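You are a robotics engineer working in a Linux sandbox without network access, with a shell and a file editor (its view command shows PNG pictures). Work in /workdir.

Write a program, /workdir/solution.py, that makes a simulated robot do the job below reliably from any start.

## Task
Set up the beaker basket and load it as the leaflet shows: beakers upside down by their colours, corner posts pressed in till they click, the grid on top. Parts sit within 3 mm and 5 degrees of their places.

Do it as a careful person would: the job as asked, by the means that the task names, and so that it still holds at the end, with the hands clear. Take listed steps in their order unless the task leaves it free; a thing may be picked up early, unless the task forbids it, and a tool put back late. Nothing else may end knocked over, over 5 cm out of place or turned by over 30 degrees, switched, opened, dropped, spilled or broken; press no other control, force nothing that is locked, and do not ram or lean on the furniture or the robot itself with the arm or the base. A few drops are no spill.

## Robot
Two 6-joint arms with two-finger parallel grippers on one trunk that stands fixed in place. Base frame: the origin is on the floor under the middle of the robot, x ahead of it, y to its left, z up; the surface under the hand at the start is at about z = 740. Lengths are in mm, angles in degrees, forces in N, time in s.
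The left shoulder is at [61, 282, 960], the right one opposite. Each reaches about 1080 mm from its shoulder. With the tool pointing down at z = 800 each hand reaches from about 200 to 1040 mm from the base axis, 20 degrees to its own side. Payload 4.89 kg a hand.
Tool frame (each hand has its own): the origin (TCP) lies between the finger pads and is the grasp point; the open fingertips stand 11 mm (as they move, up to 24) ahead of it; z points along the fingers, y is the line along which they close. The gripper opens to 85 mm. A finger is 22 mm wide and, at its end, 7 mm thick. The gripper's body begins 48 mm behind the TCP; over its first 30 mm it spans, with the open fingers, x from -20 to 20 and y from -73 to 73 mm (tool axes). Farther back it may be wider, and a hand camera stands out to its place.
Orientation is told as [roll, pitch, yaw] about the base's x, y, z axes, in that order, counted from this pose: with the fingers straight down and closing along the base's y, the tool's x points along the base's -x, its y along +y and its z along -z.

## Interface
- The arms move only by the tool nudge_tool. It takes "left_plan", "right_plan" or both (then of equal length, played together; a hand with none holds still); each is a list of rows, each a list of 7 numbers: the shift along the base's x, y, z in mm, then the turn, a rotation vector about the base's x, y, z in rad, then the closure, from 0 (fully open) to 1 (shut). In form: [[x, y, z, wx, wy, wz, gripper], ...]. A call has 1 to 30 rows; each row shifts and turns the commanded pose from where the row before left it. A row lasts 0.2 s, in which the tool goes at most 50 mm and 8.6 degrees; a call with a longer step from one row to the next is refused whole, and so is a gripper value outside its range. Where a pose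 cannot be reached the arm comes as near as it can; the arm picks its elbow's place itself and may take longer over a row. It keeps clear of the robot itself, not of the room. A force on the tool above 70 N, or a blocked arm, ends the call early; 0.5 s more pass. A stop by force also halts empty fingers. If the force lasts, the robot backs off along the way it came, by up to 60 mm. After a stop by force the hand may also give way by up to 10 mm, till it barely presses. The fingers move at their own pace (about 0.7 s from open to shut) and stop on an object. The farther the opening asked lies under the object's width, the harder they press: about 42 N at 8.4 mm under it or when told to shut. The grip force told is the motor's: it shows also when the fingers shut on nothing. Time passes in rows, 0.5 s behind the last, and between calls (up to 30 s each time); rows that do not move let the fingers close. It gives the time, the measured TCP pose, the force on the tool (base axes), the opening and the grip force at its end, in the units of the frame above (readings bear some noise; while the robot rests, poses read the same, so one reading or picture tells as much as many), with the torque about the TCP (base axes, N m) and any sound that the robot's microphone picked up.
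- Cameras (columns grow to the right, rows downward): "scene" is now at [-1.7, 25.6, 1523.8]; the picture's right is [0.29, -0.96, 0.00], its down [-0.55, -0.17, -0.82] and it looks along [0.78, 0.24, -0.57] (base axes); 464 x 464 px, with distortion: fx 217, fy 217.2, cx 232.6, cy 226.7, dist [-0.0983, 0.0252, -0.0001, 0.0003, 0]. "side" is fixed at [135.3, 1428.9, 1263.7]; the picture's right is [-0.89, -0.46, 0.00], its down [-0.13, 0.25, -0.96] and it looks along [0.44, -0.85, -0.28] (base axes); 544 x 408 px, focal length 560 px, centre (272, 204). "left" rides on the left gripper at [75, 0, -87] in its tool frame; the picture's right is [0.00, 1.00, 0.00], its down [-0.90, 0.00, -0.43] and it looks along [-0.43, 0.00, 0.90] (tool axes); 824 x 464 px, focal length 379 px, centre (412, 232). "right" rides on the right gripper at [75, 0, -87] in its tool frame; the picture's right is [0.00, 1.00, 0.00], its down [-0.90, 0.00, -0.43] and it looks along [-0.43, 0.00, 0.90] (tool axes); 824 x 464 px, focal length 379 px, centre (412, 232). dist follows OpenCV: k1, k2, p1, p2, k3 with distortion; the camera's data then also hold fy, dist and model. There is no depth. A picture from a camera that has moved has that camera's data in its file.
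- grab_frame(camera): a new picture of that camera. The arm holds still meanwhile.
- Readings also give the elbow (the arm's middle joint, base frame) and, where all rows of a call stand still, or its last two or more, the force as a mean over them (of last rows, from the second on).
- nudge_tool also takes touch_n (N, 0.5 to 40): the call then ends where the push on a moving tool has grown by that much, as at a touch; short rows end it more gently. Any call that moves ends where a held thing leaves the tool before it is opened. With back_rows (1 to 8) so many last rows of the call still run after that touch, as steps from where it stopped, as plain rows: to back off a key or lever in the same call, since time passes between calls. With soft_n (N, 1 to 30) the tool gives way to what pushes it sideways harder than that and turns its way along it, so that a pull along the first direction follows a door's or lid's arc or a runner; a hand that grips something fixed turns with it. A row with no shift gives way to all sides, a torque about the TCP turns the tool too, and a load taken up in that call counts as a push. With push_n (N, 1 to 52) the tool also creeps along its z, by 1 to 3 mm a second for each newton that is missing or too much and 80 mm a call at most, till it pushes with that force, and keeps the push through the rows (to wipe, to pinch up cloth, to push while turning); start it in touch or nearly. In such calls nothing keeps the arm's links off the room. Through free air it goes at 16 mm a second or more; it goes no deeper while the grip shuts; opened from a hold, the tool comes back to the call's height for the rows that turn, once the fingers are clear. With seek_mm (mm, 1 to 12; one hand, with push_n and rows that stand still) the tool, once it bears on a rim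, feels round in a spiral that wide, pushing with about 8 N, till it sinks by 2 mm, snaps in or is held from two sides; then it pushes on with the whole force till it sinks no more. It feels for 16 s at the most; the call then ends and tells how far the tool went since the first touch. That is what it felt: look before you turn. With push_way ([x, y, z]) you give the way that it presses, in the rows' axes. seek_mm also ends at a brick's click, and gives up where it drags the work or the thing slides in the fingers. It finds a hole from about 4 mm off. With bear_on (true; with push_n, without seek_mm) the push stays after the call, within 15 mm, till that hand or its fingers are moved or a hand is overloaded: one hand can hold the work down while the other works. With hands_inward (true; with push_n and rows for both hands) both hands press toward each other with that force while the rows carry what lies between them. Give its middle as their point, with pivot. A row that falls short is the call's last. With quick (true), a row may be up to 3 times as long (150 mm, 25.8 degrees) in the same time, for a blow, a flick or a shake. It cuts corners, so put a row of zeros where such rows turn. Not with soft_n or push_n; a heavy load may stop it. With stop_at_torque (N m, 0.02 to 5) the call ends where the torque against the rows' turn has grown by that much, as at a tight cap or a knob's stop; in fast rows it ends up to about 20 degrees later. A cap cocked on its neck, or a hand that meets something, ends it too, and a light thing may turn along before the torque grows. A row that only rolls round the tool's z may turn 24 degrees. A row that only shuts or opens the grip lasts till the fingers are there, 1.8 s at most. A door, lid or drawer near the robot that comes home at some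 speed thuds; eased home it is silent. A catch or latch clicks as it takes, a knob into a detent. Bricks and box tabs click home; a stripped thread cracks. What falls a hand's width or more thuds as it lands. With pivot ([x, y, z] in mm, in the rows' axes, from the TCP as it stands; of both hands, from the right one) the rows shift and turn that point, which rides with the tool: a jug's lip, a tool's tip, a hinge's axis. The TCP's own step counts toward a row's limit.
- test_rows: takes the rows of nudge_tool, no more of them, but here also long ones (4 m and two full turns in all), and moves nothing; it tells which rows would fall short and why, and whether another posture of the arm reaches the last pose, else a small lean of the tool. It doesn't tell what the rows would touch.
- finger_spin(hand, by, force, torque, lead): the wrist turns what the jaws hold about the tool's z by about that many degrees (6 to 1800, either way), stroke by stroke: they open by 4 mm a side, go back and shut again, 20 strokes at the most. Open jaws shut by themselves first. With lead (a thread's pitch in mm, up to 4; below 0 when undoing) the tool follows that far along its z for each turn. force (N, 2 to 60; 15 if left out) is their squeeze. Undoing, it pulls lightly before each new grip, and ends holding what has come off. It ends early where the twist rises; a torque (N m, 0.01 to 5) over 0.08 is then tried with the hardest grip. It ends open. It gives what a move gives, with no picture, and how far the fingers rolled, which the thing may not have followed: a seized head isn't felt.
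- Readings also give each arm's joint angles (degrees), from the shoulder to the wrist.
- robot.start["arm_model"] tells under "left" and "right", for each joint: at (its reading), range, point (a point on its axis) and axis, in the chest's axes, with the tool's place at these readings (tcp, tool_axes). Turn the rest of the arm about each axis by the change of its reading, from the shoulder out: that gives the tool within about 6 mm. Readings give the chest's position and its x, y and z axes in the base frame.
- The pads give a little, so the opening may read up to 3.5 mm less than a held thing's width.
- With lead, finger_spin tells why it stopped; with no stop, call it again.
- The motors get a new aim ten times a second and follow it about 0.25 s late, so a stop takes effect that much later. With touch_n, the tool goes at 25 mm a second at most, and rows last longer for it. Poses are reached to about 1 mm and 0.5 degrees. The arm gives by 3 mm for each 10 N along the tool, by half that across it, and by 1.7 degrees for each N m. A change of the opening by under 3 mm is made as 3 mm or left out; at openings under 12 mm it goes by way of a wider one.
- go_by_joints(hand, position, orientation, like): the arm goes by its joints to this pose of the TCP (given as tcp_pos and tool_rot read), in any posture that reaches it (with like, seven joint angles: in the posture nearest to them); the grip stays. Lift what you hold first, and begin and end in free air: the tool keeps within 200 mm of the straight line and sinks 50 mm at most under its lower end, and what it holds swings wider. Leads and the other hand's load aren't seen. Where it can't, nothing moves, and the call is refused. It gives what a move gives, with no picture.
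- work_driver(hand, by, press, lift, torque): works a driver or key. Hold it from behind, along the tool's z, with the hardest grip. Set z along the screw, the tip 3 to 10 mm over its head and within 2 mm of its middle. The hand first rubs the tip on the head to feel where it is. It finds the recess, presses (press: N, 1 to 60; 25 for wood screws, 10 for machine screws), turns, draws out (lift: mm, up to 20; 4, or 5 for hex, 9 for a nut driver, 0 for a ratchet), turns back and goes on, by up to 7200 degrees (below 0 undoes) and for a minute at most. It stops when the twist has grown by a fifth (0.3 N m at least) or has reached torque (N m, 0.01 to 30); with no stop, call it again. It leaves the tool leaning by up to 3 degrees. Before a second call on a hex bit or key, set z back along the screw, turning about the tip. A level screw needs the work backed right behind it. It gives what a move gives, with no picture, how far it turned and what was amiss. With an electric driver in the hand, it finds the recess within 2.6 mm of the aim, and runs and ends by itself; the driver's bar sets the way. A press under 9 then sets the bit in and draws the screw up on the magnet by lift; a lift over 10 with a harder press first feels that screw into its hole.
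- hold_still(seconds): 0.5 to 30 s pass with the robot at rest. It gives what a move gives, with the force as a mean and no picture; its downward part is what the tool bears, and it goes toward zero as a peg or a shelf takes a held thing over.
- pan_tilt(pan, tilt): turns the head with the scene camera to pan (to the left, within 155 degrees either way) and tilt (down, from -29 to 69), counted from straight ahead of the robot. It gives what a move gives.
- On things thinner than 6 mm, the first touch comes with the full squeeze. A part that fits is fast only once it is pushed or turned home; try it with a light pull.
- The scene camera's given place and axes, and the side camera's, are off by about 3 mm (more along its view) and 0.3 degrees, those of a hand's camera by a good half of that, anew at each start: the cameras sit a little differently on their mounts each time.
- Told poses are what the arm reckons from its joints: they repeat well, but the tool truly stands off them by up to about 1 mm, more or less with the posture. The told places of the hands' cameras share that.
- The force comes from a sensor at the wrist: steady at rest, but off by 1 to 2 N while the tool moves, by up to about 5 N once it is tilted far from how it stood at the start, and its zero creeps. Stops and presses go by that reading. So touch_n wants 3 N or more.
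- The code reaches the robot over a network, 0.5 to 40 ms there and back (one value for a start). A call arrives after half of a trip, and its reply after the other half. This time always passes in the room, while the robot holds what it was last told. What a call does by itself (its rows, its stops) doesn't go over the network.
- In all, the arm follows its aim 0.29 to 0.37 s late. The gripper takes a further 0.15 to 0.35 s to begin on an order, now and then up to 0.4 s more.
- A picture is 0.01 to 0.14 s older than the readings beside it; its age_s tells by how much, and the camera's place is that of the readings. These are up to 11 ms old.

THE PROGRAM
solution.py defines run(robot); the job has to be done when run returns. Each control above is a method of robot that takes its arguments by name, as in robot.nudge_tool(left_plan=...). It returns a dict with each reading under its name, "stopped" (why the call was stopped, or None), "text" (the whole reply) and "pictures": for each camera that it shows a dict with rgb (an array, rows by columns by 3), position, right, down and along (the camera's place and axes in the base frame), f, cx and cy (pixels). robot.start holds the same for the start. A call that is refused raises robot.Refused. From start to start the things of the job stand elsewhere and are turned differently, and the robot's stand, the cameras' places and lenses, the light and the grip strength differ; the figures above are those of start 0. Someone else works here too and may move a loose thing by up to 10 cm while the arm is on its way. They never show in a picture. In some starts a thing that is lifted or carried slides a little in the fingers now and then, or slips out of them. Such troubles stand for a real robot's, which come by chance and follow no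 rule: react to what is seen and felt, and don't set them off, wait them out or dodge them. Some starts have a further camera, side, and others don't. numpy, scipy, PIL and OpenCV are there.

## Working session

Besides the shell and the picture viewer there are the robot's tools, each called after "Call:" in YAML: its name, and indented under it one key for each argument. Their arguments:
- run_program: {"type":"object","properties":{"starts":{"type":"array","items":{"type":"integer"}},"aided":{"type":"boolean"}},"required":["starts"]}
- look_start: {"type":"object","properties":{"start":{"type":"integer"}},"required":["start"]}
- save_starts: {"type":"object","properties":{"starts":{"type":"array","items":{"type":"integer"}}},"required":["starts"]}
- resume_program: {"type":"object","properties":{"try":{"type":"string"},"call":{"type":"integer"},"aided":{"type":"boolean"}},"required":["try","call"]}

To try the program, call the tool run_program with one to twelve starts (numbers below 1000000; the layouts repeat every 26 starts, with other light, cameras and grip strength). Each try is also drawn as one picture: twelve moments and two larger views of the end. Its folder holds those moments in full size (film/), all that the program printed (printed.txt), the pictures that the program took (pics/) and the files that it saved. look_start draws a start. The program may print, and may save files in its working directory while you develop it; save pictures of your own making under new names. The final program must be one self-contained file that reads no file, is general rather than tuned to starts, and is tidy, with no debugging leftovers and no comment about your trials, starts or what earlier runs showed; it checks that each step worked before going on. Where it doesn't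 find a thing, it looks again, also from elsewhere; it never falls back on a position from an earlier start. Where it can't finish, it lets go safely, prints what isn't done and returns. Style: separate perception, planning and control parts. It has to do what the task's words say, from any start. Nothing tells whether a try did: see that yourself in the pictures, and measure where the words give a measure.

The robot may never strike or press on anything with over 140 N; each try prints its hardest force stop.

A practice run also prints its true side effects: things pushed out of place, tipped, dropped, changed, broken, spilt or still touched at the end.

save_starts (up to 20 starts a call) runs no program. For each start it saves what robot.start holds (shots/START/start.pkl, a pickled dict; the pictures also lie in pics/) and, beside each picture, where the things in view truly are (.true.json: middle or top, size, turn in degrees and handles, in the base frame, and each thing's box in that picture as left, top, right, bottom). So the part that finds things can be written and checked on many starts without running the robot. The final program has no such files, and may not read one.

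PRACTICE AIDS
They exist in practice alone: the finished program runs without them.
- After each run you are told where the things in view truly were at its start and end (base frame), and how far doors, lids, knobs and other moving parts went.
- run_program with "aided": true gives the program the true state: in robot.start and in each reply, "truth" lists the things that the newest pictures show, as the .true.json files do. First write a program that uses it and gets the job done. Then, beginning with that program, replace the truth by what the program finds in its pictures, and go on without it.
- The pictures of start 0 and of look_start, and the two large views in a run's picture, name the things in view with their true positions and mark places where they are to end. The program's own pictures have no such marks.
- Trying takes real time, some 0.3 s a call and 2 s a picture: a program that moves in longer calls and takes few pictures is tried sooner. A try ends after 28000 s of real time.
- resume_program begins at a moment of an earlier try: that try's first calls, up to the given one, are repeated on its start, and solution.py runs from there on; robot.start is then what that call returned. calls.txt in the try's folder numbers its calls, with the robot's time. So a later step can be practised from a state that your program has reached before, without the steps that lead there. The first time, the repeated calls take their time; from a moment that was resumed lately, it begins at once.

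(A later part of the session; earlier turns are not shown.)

```bash
cd /workdir; cut -c1-220 runs/008_start0/printed.txt | head -120
```

```text
49 pregrasp long divider left q0.84 (true-est -0.4 -0.8 -0.8 y0.2 t-0.1) w 24.5 F [-0.1 -0.4  0.4] lean 0
51 gripped long divider left q0.84 (true-est -0.4 -0.8 -0.8 y0.2 t-0.1) w 4.1 F [-0.3 -0.7  0.3] lean 0
56 hover long divider left q0.84 (true-est -0.6 0.9 -1.1 y0.1 t-0.1) w 4.1 F [-0.5  0.  -0.3] lean 0
58 entry long divider left q0.84 (true-est 0.5 -0.0 -0.8 y0.2 t-0.1) w 4.1 F [-0.1 -0.7  0. ] lean 0
59 lowered 5 True [ 0.1 -0.4  3.3] long divider left q0.84 (true-est -0.6 0.1 -1.1 y0.2 t-0.1) w 4.1 F [-0.3 -0.5  0.5] lean 0
60 lowered 12 True [ 0.2 -0.4  3.3] long divider left q0.84 (true-est -0.7 0.1 -1.1 y0.2 t-0.1) w 4.1 F [-0.7 -1.   1.6] lean 0
61 lowered 25 True [ 0.4 -0.4  3.3] long divider left q0.84 (true-est 0.1 0.1 -1.1 y0.1 t-0.1) w 4.1 F [-1.  -0.9  3.6] lean 0
62 lowered 40 False [ 0.4 -0.4  3.3] long divider left q0.84 (true-est -0.0 0.1 -1.1 y0.1 t-0.4) w 4.1 F [-7.2  1.3 33.9] lean 0
65 left long divider left q0.84 (true-est 0.6 -0.3 2.2 y-0.1 t-0.1) w 24.1 F [ 0.4 -0.4 -1.1] lean 0
72 pregrasp short divider left q0.74 (true-est -0.7 0.3 0.2 y0.1 t-0.0) w 24.5 F [-0.4 -0.7  0.4] lean 0
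74 gripped short divider left q0.74 (true-est 0.3 0.3 0.2 y0.1 t-0.0) w 4.1 F [-0.6 -0.4  0. ] lean 0
78 hover short divider left q0.74 (true-est 0.3 0.3 0.2 y0.1 t-0.2) w 4.1 F [-0.6 -0.9 -0.2] lean 0
80 entry short divider left q0.74 (true-est 0.3 0.4 0.8 y-0.4 t-0.2) w 4.1 F [ 0.  -0.5  0. ] lean 0
81 lowered 5 True [0.6 0.2 1.9] short divider left q0.74 (true-est -0.2 -0.5 0.4 y-0.4 t-0.3) w 4.1 F [-0.1 -1.   1.4] lean 0
82 lowered 12 False [0.8 0.2 1.7] short divider left q0.74 (true-est -0.5 -0.4 0.7 y-0.4 t-0.4) w 4.1 F [ 1.8 -1.2 10.1] lean 0
83 lowered 25 False [0.8 0.  1.7] short divider left q0.74 (true-est -0.5 -0.3 0.7 y-0.4 t-0.4) w 4.1 F [-1.9  0.5 19.7] lean 0
84 lowered 40 False [0.9 0.1 1.5] short divider left q0.74 (true-est 0.2 -0.3 1.0 y-0.4 t-0.6) w 4.1 F [-3.7 -0.1 28.1] lean 1
87 left short divider left q0.74 (true-est 1.5 -0.3 2.3 y-0.1 t-0.1) w 24.1 F [ 0.1 -0.9 -0.9] lean 0
94 pregrasp short divider left q0.79 (true-est -0.4 -0.2 -1.0 y0.2 t-0.3) w 23.5 F [-0.2 -0.3  0.2] lean 0
96 gripped short divider left q0.79 (true-est 0.6 -0.2 -1.0 y0.2 t-0.3) w 4.1 F [-0.6 -0.7  0.2] lean 0
100 hover short divider left q0.79 (true-est 0.3 -0.3 -0.7 y-0.2 t-0.0) w 4.1 F [-0.6 -0.2 -0.8] lean 0
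102 entry short divider left q0.79 (true-est -0.1 -0.4 -0.9 y-0.2 t-0.1) w 4.1 F [-0.7 -0.8 -0.2] lean 0
103 lowered 5 True [ 0.2 -0.1  3.5] short divider left q0.79 (true-est -0.5 -0.2 -1.4 y-0.2 t-0.1) w 4.1 F [-0.6 -0.4  0.8] lean 0
104 lowered 12 True [ 1.2 -0.3  3.5] short divider left q0.79 (true-est -0.6 0.0 -1.3 y-0.2 t-0.1) w 4.1 F [ 0.2 -0.7  1.5] lean 0
105 lowered 25 False [ 0.9 -0.3  3.1] short divider left q0.79 (true-est -0.4 0.1 -0.8 y-0.2 t-0.4) w 4.1 F [-2.4 -0.9 21.8] lean 0
106 lowered 40 False [ 0.9 -0.3  3.1] short divider left q0.79 (true-est -0.5 0.1 -0.8 y-0.2 t-0.5) w 4.1 F [-5.  -0.8 31.1] lean 1
109 left short divider left q0.79 (true-est 1.7 -0.3 2.2 y-0.1 t-0.1) w 24.1 F [ 0.2 -0.9 -0.8] lean 0
116 pregrasp red beaker left q0.92 (true-est 0.2 -0.6 -0.1 y-0.0 t-0.2) w 64.3 F [-0.3 -1.3  0.3] lean 12
118 gripped red beaker left q0.92 (true-est 0.2 -0.6 0.9 y-0.0 t-0.2) w 46.9 F [-0.1 -0.8  0.9] lean 12
122 hover red beaker left q0.92 (true-est 0.4 -0.7 0.6 y-0.0 t-0.1) w 46.9 F [-0.6  0.1 -1.3] lean 12
124 entry red beaker left q0.92 (true-est -0.1 -0.5 0.8 y-0.0 t-0.1) w 46.9 F [-0.2  0.  -0.8] lean 12
125 lowered 5 True [ 0.6 -0.   1.7] red beaker left q0.92 (true-est 0.1 -0.4 0.9 y-0.0 t-0.2) w 46.9 F [0.3 0.4 0.6] lean 12
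128 left red beaker left q0.92 (true-est 0.8 -0.3 1.6 y-0.0 t-0.1) w 63.9 F [-0.5  0.6 -1.4] lean 12
135 pregrasp blue beaker left q0.93 (true-est -0.3 -0.9 -0.7 y-0.0 t-0.4) w 63.9 F [ 0.1 -1.9  0.2] lean 12
137 gripped blue beaker left q0.93 (true-est -0.3 0.1 0.3 y-0.0 t-0.4) w 46.9 F [ 0.3 -1.6  0.1] lean 12
141 hover blue beaker left q0.93 (true-est 0.4 -0.4 -0.7 y0.0 t-0.2) w 46.9 F [ 0.6 -2.2 -0.7] lean 12
143 entry blue beaker left q0.93 (true-est 0.1 -0.3 -0.6 y0.0 t-0.3) w 46.9 F [ 0.2 -2.1  0. ] lean 12
144 lowered 5 True [ 0.6 -0.2  2.6] blue beaker left q0.93 (true-est -0.3 -0.0 0.1 y-0.0 t-0.4) w 46.9 F [ 0.7 -2.2  1.1] lean 12
147 left blue beaker left q0.93 (true-est 0.6 -0.3 1.7 y0.0 t-0.1) w 64.9 F [-0.1 -1.9 -0.7] lean 12
154 pregrasp blue beaker left q0.94 (true-est -0.6 -0.2 -0.5 y-0.0 t-0.4) w 64.3 F [-0.9  0.9  0.1] lean 11
156 gripped blue beaker left q0.94 (true-est -0.6 -0.2 0.5 y-0.0 t-0.4) w 47.3 F [-0.3  1.  -0.3] lean 11
160 hover blue beaker left q0.94 (true-est -0.1 -0.3 0.8 y0.0 t0.5) w 47.3 F [-0.5  0.9 -0.7] lean 12
162 entry blue beaker left q0.94 (true-est -0.7 -0.4 -0.1 y0.0 t0.7) w 47.3 F [-1.2  1.4 -0.9] lean 12
163 lowered 5 True [-0.1  0.1  2.4] blue beaker left q0.94 (true-est -0.2 -0.4 0.3 y0.0 t0.7) w 47.3 F [-0.7  1.2  0.6] lean 12
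166 left blue beaker left q0.94 (true-est -0.4 -0.1 1.8 y0.0 t-0.1) w 63.6 F [-0.5  1.4 -1.3] lean 12
173 pregrasp red beaker left q0.90 (true-est -0.4 -0.0 -0.4 y-0.0 t-0.4) w 64.3 F [ 0.5 -2.5  0.1] lean 24
175 gripped red beaker left q0.90 (true-est -0.4 -0.0 0.6 y-0.0 t-0.4) w 47.3 F [ 0.6 -2.5  0. ] lean 25
179 hover red beaker left q0.90 (true-est -0.0 0.0 -0.5 y0.0 t0.7) w 47.3 F [ 1.1 -3.4 -0.5] lean 24
181 entry red beaker left q0.90 (true-est 0.2 0.6 -0.2 y0.0 t0.7) w 47.3 F [ 0.7 -3.   0.3] lean 24
182 lowered 5 True [0.7 0.3 2.7] red beaker left q0.90 (true-est -0.5 0.4 0.1 y0.0 t-0.3) w 47.3 F [ 1.  -3.5  1.7] lean 24
185 left red beaker left q0.90 (true-est 0.4 0.7 1.8 y0.0 t-0.1) w 64.3 F [ 0.5 -3.5 -0.8] lean 24
192 pregrasp red beaker left q0.88 (true-est -0.6 -1.2 -0.4 y0.0 t-0.4) w 64.3 F [ 0.4 -2.8  0. ] lean 24
194 gripped red beaker left q0.88 (true-est 0.4 -0.2 0.6 y0.0 t-0.4) w 46.9 F [ 0.6 -3.   0.5] lean 24
198 hover red beaker left q0.88 (true-est 0.6 0.3 -0.6 y0.0 t0.7) w 46.9 F [ 0.6 -3.2 -0.6] lean 24
200 entry red beaker left q0.88 (true-est -0.0 0.5 -0.2 y-0.0 t-0.3) w 46.9 F [ 1.2 -2.9 -0.5] lean 24
201 lowered 5 True [0.  0.1 3. ] red beaker left q0.88 (true-est 0.2 -0.3 -0.1 y-0.0 t-0.3) w 46.9 F [ 0.4 -3.1  0.3] lean 24
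204 left red beaker left q0.88 (true-est 0.4 -0.1 1.8 y-0.0 t-0.1) w 64.9 F [ 0.8 -3.2 -0.7] lean 24
Traceback (most recent call last):
  File "solution.py", line 1477, in run
    try: job.carry_out()
         ~~~~~~~~~~~~~^^
  File "solution.py", line 1436, in carry_out
    self.do_step(seats)
    ~~~~~~~~~~~~^^^^^^^
  File "solution.py", line 1428, in do_step
    self.locate(move.side, move.thing)
    ~~~~~~~~~~~^^^^^^^^^^^^^^^^^^^^^^^
  File "solution.py", line 1372, in locate
    raise Trouble(f"the {thing.kind.name} is no longer where it was")
<run_path>.Trouble: the red beaker is no longer where it was

((np.float64(565.0), np.float64(1195.0)), (np.float64(-420.0), np.float64(855.0))) [('basket', array([795.4, 260.2, 788.8])), ('leaflet', array([1029. ,  362. ,  863.6])), ('hold-down grid', array([830.9, 554.3, 767.3]))
                                                                                                                                                                                                                            
```

```bash
cd /workdir && wc -l dev/src/*.py dev/tail.py && cat dev/build.sh && cat dev/src/00_head.py dev/src/10_parts.py dev/src/20_arm.py
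```

```text
   99 dev/src/00_head.py
  209 dev/src/10_parts.py
  112 dev/src/20_arm.py
  287 dev/src/30_perception.py
  149 dev/src/35_find.py
  285 dev/src/40_planning.py
   98 dev/src/50_control.py
  203 dev/src/60_job.py
   39 dev/tail.py
 1481 total
#!/bin/bash
cd /workdir; cat dev/src/*.py > solution.py; [ "$1" = dev ] && cat dev/tail.py >> solution.py; python3 -c "import solution" ; rm -rf __pycache__
"""Sets up and loads the beaker basket: dividers, beakers, corner posts, hold-down grid.

Lengths are in mm. A pose is a 4 x 4 matrix in the robot's base frame; a "hold" is the pose
of a part in the frame of the tool that grips it.
"""
import itertools
from dataclasses import dataclass, field
from functools import lru_cache

import cv2
import numpy as np
from scipy.optimize import least_squares
from scipy.spatial.transform import Rotation

# ======================================================================================
# Geometry
# ======================================================================================

X, Y, Z = np.eye(3)


def unit(v):
    return np.asarray(v, float) / (np.linalg.norm(v) + 1e-12)


def turn(axis, degrees):
    """Rotation matrix about a unit axis."""
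    x, y, z = axis
    k = np.array([[0, -z, y], [z, 0, -x], [-y, x, 0]])
    angle = np.radians(degrees)
    return np.eye(3) + np.sin(angle) * k + (1 - np.cos(angle)) * k @ k


def pose_of(position=(0, 0, 0), rotation=np.eye(3)):
    pose = np.eye(4)
    pose[:3, :3], pose[:3, 3] = rotation, position
    return pose


def inverse(pose):
    return pose_of(-pose[:3, :3].T @ pose[:3, 3], pose[:3, :3].T)


def apply(pose, points):
    return np.asarray(points, float) @ pose[:3, :3].T + pose[:3, 3]


def shifted(pose, shift):
    return pose_of(pose[:3, 3] + shift, pose[:3, :3])


def displaced(pose, step):
    """The pose after a step: a shift and a rotation vector, both in base axes."""
    return pose_of(pose[:3, 3] + step[:3], Rotation.from_rotvec(step[3:6]).as_matrix() @ pose[:3, :3])


def step_between(first, second):
    spin = Rotation.from_matrix(second[:3, :3] @ first[:3, :3].T).as_rotvec()
    return np.concatenate([second[:3, 3] - first[:3, 3], spin])


def distance(first, second):
    return float(np.linalg.norm(second[:3, 3] - first[:3, 3]))


def turn_between(first, second):
    return float(np.degrees(np.linalg.norm(step_between(first, second)[3:])))


def angle_between(u, v):
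    return float(np.degrees(np.arccos(np.clip(unit(u) @ unit(v), -1, 1))))


def swing(u, v):
    """The shortest rotation that takes the direction u to v."""
    return turn(unit(np.cross(u, v)), angle_between(u, v))


def heading(v):
    return float(np.degrees(np.arctan2(v[1], v[0])))


def wrap(degrees):
    return (degrees + 180.0) % 360.0 - 180.0


def ramp(value, zero, one):
    return np.clip((value - zero) / (one - zero), 0, 1)


def lattice(xs, ys, zs):
    return np.array(list(itertools.product(xs, ys, zs)), float)


def circle(radius, z, count=36, centre=(0, 0)):
    a = np.linspace(0, 2 * np.pi, count, endpoint=False)
    return np.stack([centre[0] + radius * np.cos(a), centre[1] + radius * np.sin(a), np.full(count, z)], 1)


# ======================================================================================
# The parts' shapes
# ======================================================================================

TABLE_Z = 740.0
BOARD_HEIGHT = 8.0
RIM, FLOOR = 64.0, 6.0                              # heights in the basket
SOCKETS = [(x, y) for x in (-123.0, 123.0) for y in (-85.0, 85.0)]
CELLS = [(x, y) for x in (-76.0, 0.0, 76.0) for y in (-38.0, 38.0)]
CROSS_SLOTS = (-38.0, 38.0)
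DIVIDER_HEIGHT = 56.0
BEAKER_HEIGHT = 85.0
POST_END, POST_FOOT, POST_SHOULDER = 34.0, -18.0, 17.0    # along the post, from its middle
LEAFLET_SLOPE = 62.0


def box(xs, ys, zs):
    """A solid given by its extents."""
    return "box", np.array([xs[0], ys[0], zs[0]], float), np.array([xs[1], ys[1], zs[1]], float)


def cone(zs, radii, centre=(0, 0)):
    """An upright solid of revolution given by the heights and radii of its two ends."""
    return "cone", np.array([*centre, zs[0], radii[0]], float), np.array([*centre, zs[1], radii[1]], float)


def solid_corners(solid):
    form, low, high = solid
    if form == "box":
        return lattice(*zip(low, high))
    return np.vstack([circle(end[3], end[2], centre=end[:2]) for end in (low, high)])


def solid_distance(solid, points):
    form, low, high = solid
    if form == "box":
        beyond = np.maximum(low - points, points - high)
    else:
        radius = np.interp(points[:, 2], (low[2], high[2]), (low[3], high[3]))
        beyond = np.stack([np.hypot(*(points[:, :2] - low[:2]).T) - radius,
                           np.maximum(low[2] - points[:, 2], points[:, 2] - high[2])], 1)
    return np.linalg.norm(np.maximum(beyond, 0), axis=1) + np.minimum(beyond.max(1), 0)


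def rod(start, end, radius):
    """Corners of a round bar."""
    ring = circle(radius, 0, 12) @ swing(Z, np.subtract(end, start)).T
    return np.vstack([ring + start, ring + end])


def border(half_x, half_y, z, spacing=20.0):
    """Points along a rectangle."""
    xs = np.linspace(-half_x, half_x, int(2 * half_x / spacing) + 1)
    ys = np.linspace(-half_y, half_y, int(2 * half_y / spacing) + 1)[1:-1]
    return np.vstack([lattice(xs, (-half_y, half_y), (z,)), lattice((-half_x, half_x), ys, (z,))])


@dataclass(eq=False)
class Kind:
    """What is known beforehand about one sort of thing, in its own frame."""
    name: str
    form: str
    colour: str
    solids: list                 # what it occupies
    filled: np.ndarray           # points that show its colour ...
    empty: np.ndarray            # ... and points nearby that do not
    rests: list                  # ways to rest on a level top: (rotation, height of the origin, yaws)
    middle: tuple = (0, 0, 0)
    pieces: list = None          # convex pieces that make up its outline
    edges: tuple = None          # sharp edges of its top face: points and outward normals

    def __post_init__(self):
        self.pieces = self.pieces or [solid_corners(solid) for solid in self.solids]
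        self.radius = float(np.linalg.norm(np.vstack(self.pieces) - self.middle, axis=1).max())
        self.round = self.form in ("beaker", "post")


def make_basket():
    solids = [box((-117, 117), (-79, 79), (0, FLOOR)),
              box((-117, 117), (74, 79), (0, RIM)), box((-117, 117), (-79, -74), (0, RIM)),
              box((112, 117), (-79, 79), (0, RIM)), box((-117, -112), (-79, 79), (0, RIM))]
    tubes = [cone((0, RIM), (12, 12), socket) for socket in SOCKETS]
    pieces = [solid_corners(solid) for solid in tubes + [box((-117, 117), (-79, 79), (0, RIM))]]
    points, normals = [], []
    for sign, (inset, facing) in itertools.product((-1, 1), ((0, 1), (5, -1))):
        for line, normal in ((lattice(np.linspace(-105, 105, 43), (sign * (79 - inset),), (RIM,)), Y),
                             (lattice((sign * (117 - inset),), np.linspace(-67, 67, 28), (RIM,)), X)):
            points.append(line)
            normals.append(np.tile(normal * sign * facing, (len(line), 1)))
    for socket in SOCKETS:
        outward = circle(1, 0, 36)
        free = outward[outward[:, :2] @ np.sign(socket) > -0.9]
        points += [free * 12 + (*socket, RIM), outward * 7 + (*socket, RIM)]
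        normals += [free, -outward]
    filled = [border(114, 76, z) for z in (10, RIM - 4)]
    filled += [circle(7, z, 5, socket) for socket in SOCKETS for z in (10, RIM - 4)]
    empty = np.vstack([border(125, 87, z) for z in (10, RIM - 4)])
    empty = empty[(np.abs(empty[:, 0]) < 100) | (np.abs(empty[:, 1]) < 62)]
    return Kind("basket", "basket", "grey", solids + tubes, np.vstack(filled), empty,
                [(np.eye(3), 0.0, range(0, 180, 4))], (0, 0, RIM - 15), pieces,
                (np.vstack(points), np.vstack(normals)))


def make_divider(name, colour, length):
    half = length / 2
    along = np.linspace(5 - half, half - 5, 14)
    filled = lattice(along, (0,), (7, 38, 45, 52))
    empty = np.vstack([lattice(along, (0,), (-5, 62)), lattice(along, (-7, 7), (54,)),
                       lattice((-half - 9, -half - 4, half + 4, half + 9), (0,), (7, 22, 38, 52))])
    rests = [(np.eye(3), 0.0, range(0, 180, 3)), (turn(X, 90), 2.0, range(0, 360, 6))]
    return Kind(name, "divider", colour, [box((-half, half), (-2, 2), (0, DIVIDER_HEIGHT))], filled, empty,
                rests, (0, 0, DIVIDER_HEIGHT / 2))


def make_beaker(colour):
    solids = [cone((0, 57.5), (29, 24.7)), cone((57.5, BEAKER_HEIGHT - 0.5), (23.2, 21.2))]
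    filled = np.vstack([circle(r, z, 10) for r, z in ((24, 6), (22, 30), (19, 55), (17, 79), (8, 79))])
    empty = np.vstack([circle(r, z, 12) for r, z in ((36, 6), (32, 55), (28, 79), (16, 95))])
    rests = [(np.eye(3), 0.0, (0,)), (turn(Y, 94.3), 29.0, range(0, 360, 20)),
             (turn(Y, 180), BEAKER_HEIGHT, (0,))]
    return Kind(colour + " beaker", "beaker", colour, solids, filled, empty, rests, (0, 0, BEAKER_HEIGHT / 2))


def make_post():
    solids = [cone((-POST_END, -32.5), (3.4, 4.75)), cone((-32.5, POST_FOOT), (4.75, 4.75)),
              cone((POST_FOOT, POST_SHOULDER), (9, 9)),
              cone((POST_SHOULDER, 30), (3.75, 3.75)), cone((30, POST_END), (3.75, 1.3))]
    filled = np.vstack([circle(5, z, 4) for z in (-13, -4, 4, 13)]
                       + [lattice((0,), (0,), (-30, -26, -22, 22, 26, 30))])
    empty = np.vstack([circle(r, z, 8) for r, z in ((14, -10), (14, 10), (10, -28), (10, 28), (2, -41), (2, 41))])
    rests = [(turn(Y, 90), 9.0, range(0, 180, 12)), (np.eye(3), POST_END + 3, (0,))]
    return Kind("corner post", "post", "black", solids, filled, empty, rests)


def make_grid():
    across, along = (-89.5, -63.5, -13, 13, 63.5, 89.5), (-38.0, 0.0, 38.0)
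    handle = box((-24, 24), (-6, 6), (5, 27))
    pieces = [rod((-112, y, 2.5), (112, y, 2.5), 2.5) for y in (-85, 85)]
    pieces += [rod((x, -74, 2.5), (x, 74, 2.5), 2.5) for x in (-123, 123)]
    pieces += [rod((x, -83, 2.5), (x, 83, 2.5), 1.9) for x in across]
    pieces += [rod((-121, y, 2.5), (121, y, 2.5), 1.9) for y in along]
    pieces += [solid_corners(solid) for solid in [handle] + [cone((0, 5), (10.5, 10.5), s) for s in SOCKETS]]
    gaps_x, gaps_y = (-106, -76.5, -38, 38, 76.5, 106), (-62, -19, 19, 62)
    filled = np.vstack([lattice(across + (-123, 123), gaps_y, (3,)), lattice(gaps_x, along + (-85, 85), (3,))]
                       + [circle(8, 3, 4, socket) for socket in SOCKETS])
    empty = np.vstack([lattice(gaps_x, gaps_y, (3,)), border(140, 102, 3, 30)])
    return Kind("hold-down grid", "grid", "green", [box((-133, 133), (-95, 95), (0, 5)), handle], filled, empty,
                [(np.eye(3), 10.0, range(0, 180, 3))], (0, 0, 10), pieces)


def make_board(name, fittings):
    plate = box((-140, 140), (-165, 165), (0, BOARD_HEIGHT))
    return Kind(name, "board", "teal", [plate] + fittings, border(132, 157, BOARD_HEIGHT),
                border(150, 175, BOARD_HEIGHT), [(np.eye(3), 0.0, range(0, 180, 3))], (0, 0, BOARD_HEIGHT),
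                [solid_corners(plate)])


def divider_clips(half_span, y):
    return [box((x - 6, x + 6), (y - 9, y + 9), (BOARD_HEIGHT, 24)) for x in (-half_span, half_span)]


def make_leaflet():
    """Its frame lies in the sheet: x to the reader's right, y up the sheet."""
    drawings = [(-151, 190), (-50, 195), (150, 195), (-151, 48), (-50, 55), (50, 70), (150, 66)]
    filled = np.vstack([lattice((u - 26, u - 9, u + 9, u + 26), (v - 11, v + 9), (0,)) for u, v in drawings]
                       + [lattice((-194, -93, 7, 107), (257,), (0,)), lattice((-194, -93), (124,), (0,))])
    empty = np.vstack([lattice(np.linspace(-190, 190, 16), (150, 234), (0,)),
                       lattice(np.linspace(10, 190, 10), (20, 114), (0,))])
    return Kind("leaflet", "leaflet", "ink", [box((-212, 212), (-2, 299), (-150, 3))], filled, empty,
                [(turn(X, LEAFLET_SLOPE), 0.0, range(-135, -44, 3))], (0, 140, 0))


BASKET, POST, GRID, LEAFLET = make_basket(), make_post(), make_grid(), make_leaflet()
LONG_DIVIDER = make_divider("long divider", "yellow", 222.0)
SHORT_DIVIDER = make_divider("short divider", "white", 146.0)
BEAKERS = {colour: make_beaker(colour) for colour in ("red", "blue")}
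POST_HOLDERS = [(x, -68.0) for x in (-105.0, -35.0, 35.0, 105.0)]
BEAKER_BOARD = make_board("beaker board", divider_clips(58, -135)
                          + [cone((BOARD_HEIGHT, 25), (10, 10), holder) for holder in POST_HOLDERS])
GRID_BOARD = make_board("grid board", divider_clips(58, -135) + divider_clips(81, -75)
                        + [box((x - 5, x + 5), (-25, 157), (BOARD_HEIGHT, 17)) for x in (-102, 102)])
PLAN_VIEW_MIDDLE, PLAN_VIEW_SCALE = np.array([150.7, 66.0, 0.0]), 0.336     # the leaflet's view from above


@dataclass(eq=False)
class Thing:
    kind: Kind
    pose: np.ndarray
    quality: float = 0.0
    views: list = field(default_factory=list)       # recent close views that show it at this pose
    placed: bool = False

    @property
    def middle(self):
        return apply(self.pose, self.kind.middle)

    def distance_to(self, points):
        local = apply(inverse(self.pose), points)
        return np.min([solid_distance(solid, local) for solid in self.kind.solids], axis=0)


def mismatch(kind, first, second):
    """How far apart two poses of a part are: mm at its middle, and degrees."""
    apart = float(np.linalg.norm(apply(first, kind.middle) - apply(second, kind.middle)))
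    if kind.round:
        return apart, angle_between(first[:3, 2], second[:3, 2])
    return apart, min(turn_between(first, second @ pose_of(rotation=turn(Z, yaw))) for yaw in (0, 180))


# ======================================================================================
# The robot's build
# ======================================================================================

SIDES = ("left", "right")
OTHER = {"left": "right", "right": "left"}
TOOL_DOWN = np.diag([-1.0, 1.0, -1.0])
MIRROR = np.array([1.0, -1.0, 1.0])
SHOULDER = np.array([60.0, 420.0, 960.0])           # of the left arm; the right one is its mirror image
UPPER_ARM, FOREARM, ARM_OFFSET, WRIST_LINK, WRIST_TO_TCP = 425.0, 392.2, 133.5, 100.0, 242.0
JOINT_LOW = np.array([-100.0, -40.0, 15.0, -25.0, 22.0, -168.0])
JOINT_HIGH = np.array([70.0, 108.0, 150.0, 250.0, 158.0, 168.0])
FULL_OPENING = 85.0


def tool_rotation(yaw, lean=0.0):
    """Fingers down, then leaned about their closing line so that they point toward the heading yaw."""
    return turn(Z, yaw) @ turn(Y, -lean) @ TOOL_DOWN


def mirrored(pose):
    return pose_of(pose[:3, 3] * MIRROR, pose[:3, :3] * np.outer(MIRROR, MIRROR))


def shoulder_of(side):
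    return SHOULDER if side == "left" else SHOULDER * MIRROR


def arm_chain(side, joints):
    """The tool's pose and the points where the arm's links meet, for six joint angles."""
    q1, q2, q3, q4, q5, q6 = joints
    plane = turn(Z, -q1)
    elbow = turn(Y, q2) @ Z * UPPER_ARM
    wrist = elbow + turn(Y, q2 + q3) @ Z * FOREARM
    link = turn(Y, q2 + q3 - q4)
    rotation = link @ turn(X, q5 - 90) @ turn(Z, q6) @ TOOL_DOWN
    aside = -Y * ARM_OFFSET
    centre = wrist + aside + link[:, 0] * WRIST_LINK
    points = np.array([aside, elbow + aside, elbow, wrist, wrist + aside, centre]) @ plane.T + SHOULDER
    tool = pose_of(plane @ (centre + rotation[:, 2] * WRIST_TO_TCP) + SHOULDER, plane @ rotation)
    return (tool, points) if side == "left" else (mirrored(tool), points * MIRROR)


def solve_joints(side, tool, leeway=0.0):
    """Joint angles for a tool pose with the elbow up and the wrist unflipped, or None."""
    if side == "right":
        tool = mirrored(tool)
    centre = tool[:3, 3] - tool[:3, 2] * WRIST_TO_TCP - SHOULDER
    span = np.hypot(centre[0], centre[1])
    if span < 2 * ARM_OFFSET:
        return None
    q1 = -heading(centre) - np.degrees(np.arcsin(ARM_OFFSET / span))
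    back = turn(Z, q1)
    centre, rotation = back @ centre, back @ tool[:3, :3]
    pitch = np.degrees(np.arctan2(-rotation[0, 2], -rotation[2, 2]))
    q5 = 90 + np.degrees(np.arcsin(np.clip(rotation[1, 2], -1, 1)))
    link = turn(Y, pitch)
    q6 = heading((link @ turn(X, q5 - 90)).T @ -rotation[:, 0])
    wrist = centre - link[:, 0] * WRIST_LINK
    bend = (wrist[0] ** 2 + wrist[2] ** 2 - UPPER_ARM ** 2 - FOREARM ** 2) / (2 * UPPER_ARM * FOREARM)
    if abs(bend) > 1:
        return None
    q3 = np.arccos(bend)
    q2 = np.arctan2(wrist[0], wrist[2]) - np.arctan2(FOREARM * np.sin(q3), UPPER_ARM + FOREARM * bend)
    q2, q3 = np.degrees([q2, q3])
    joints = np.array([q1, q2, q3, q2 + q3 - pitch, q5, q6])
    return joints if np.all(joints >= JOINT_LOW - leeway) and np.all(joints <= JOINT_HIGH + leeway) else None


def arm_balls(side, joints):
    """Balls (x, y, z, radius) that cover the arm from its shoulder to the wrist's last joint."""
    points = arm_chain(side, joints)[1]
    links = zip(points[:-1], points[1:], (68, 68, 52, 55, 55), (7, 3, 9, 4, 4))
    return np.vstack([np.c_[np.linspace(a, b, count), np.full(count, radius)] for a, b, radius, count in links])


def fingertip(opening):
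    """How far the fingertips stand ahead of the TCP."""
    return float(np.interp(opening, [0, 18, 30, 45, 60, 73, 85], [24.3, 24.4, 23.7, 22.0, 19.0, 15.4, 11.0]))


def finger_pieces(opening):
    """Convex pieces (their corners, in the tool's frame) that cover both fingers."""
    tip, half = fingertip(opening), opening / 2
    pad = np.vstack([lattice((-11, 11), (half, half + 7.5), (tip, tip - 38)),
                     lattice((-8, 8), (half + 14,), (tip - 6, tip - 38))])
    knuckle = np.vstack([lattice((-14, 14), (half, half + 18), (tip - 38,)),
                         lattice((-20, 20), (half - 1, half + 16), (tip - 44,)),
                         lattice((-20, 20), (6, 22), (-80,))])
    lever = np.vstack([lattice((-8, 8), (half, half + 33), (tip - 42,)), lattice((-8, 8), (8, 72), (-70,))])
    return [piece * flip for piece in (pad, knuckle, lever) for flip in (1, MIRROR)]


@lru_cache(maxsize=None)
def hand_balls(opening):
    """Balls (x, y, z, radius, in the tool's frame) that cover the fingers, the gripper and its camera."""
    tip, half = fingertip(opening), opening / 2
    across = (-9.5, -4.75, 0, 4.75, 9.5)
    finger = [(lattice(across, (half + 1.5, half + 6), tip - np.array([1.2, 6, 12, 19, 27, 36])), 1.6),
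              (lattice((-4, 4), (half + 10,), tip - np.array([10, 17, 25, 33])), 4.0),
              (lattice((-10, 10), (half + 7,), (tip - 48,)), 9.5),
              (np.linspace((0, half + 23, tip - 49), (0, half * 0.25 + 54, -68), 4), 11.0),
              (lattice((0,), (14,), (-66,)), 20.0),
              (lattice((0,), (25, 52), (-85,)), 22.0)]
    body = [(lattice((0,), (0,), (-125, -150, -175, -205)), 43.0),
            (lattice((-42,), (0,), (-98, -112)), 21.0),
            (lattice((84,), (0,), (-100,)), 21.0),
            (lattice((58,), (0,), (-116,)), 14.0)]
    groups = finger + [(points * MIRROR, radius) for points, radius in finger] + body
    return np.vstack([np.c_[points, np.full(len(points), radius)] for points, radius in groups])
```

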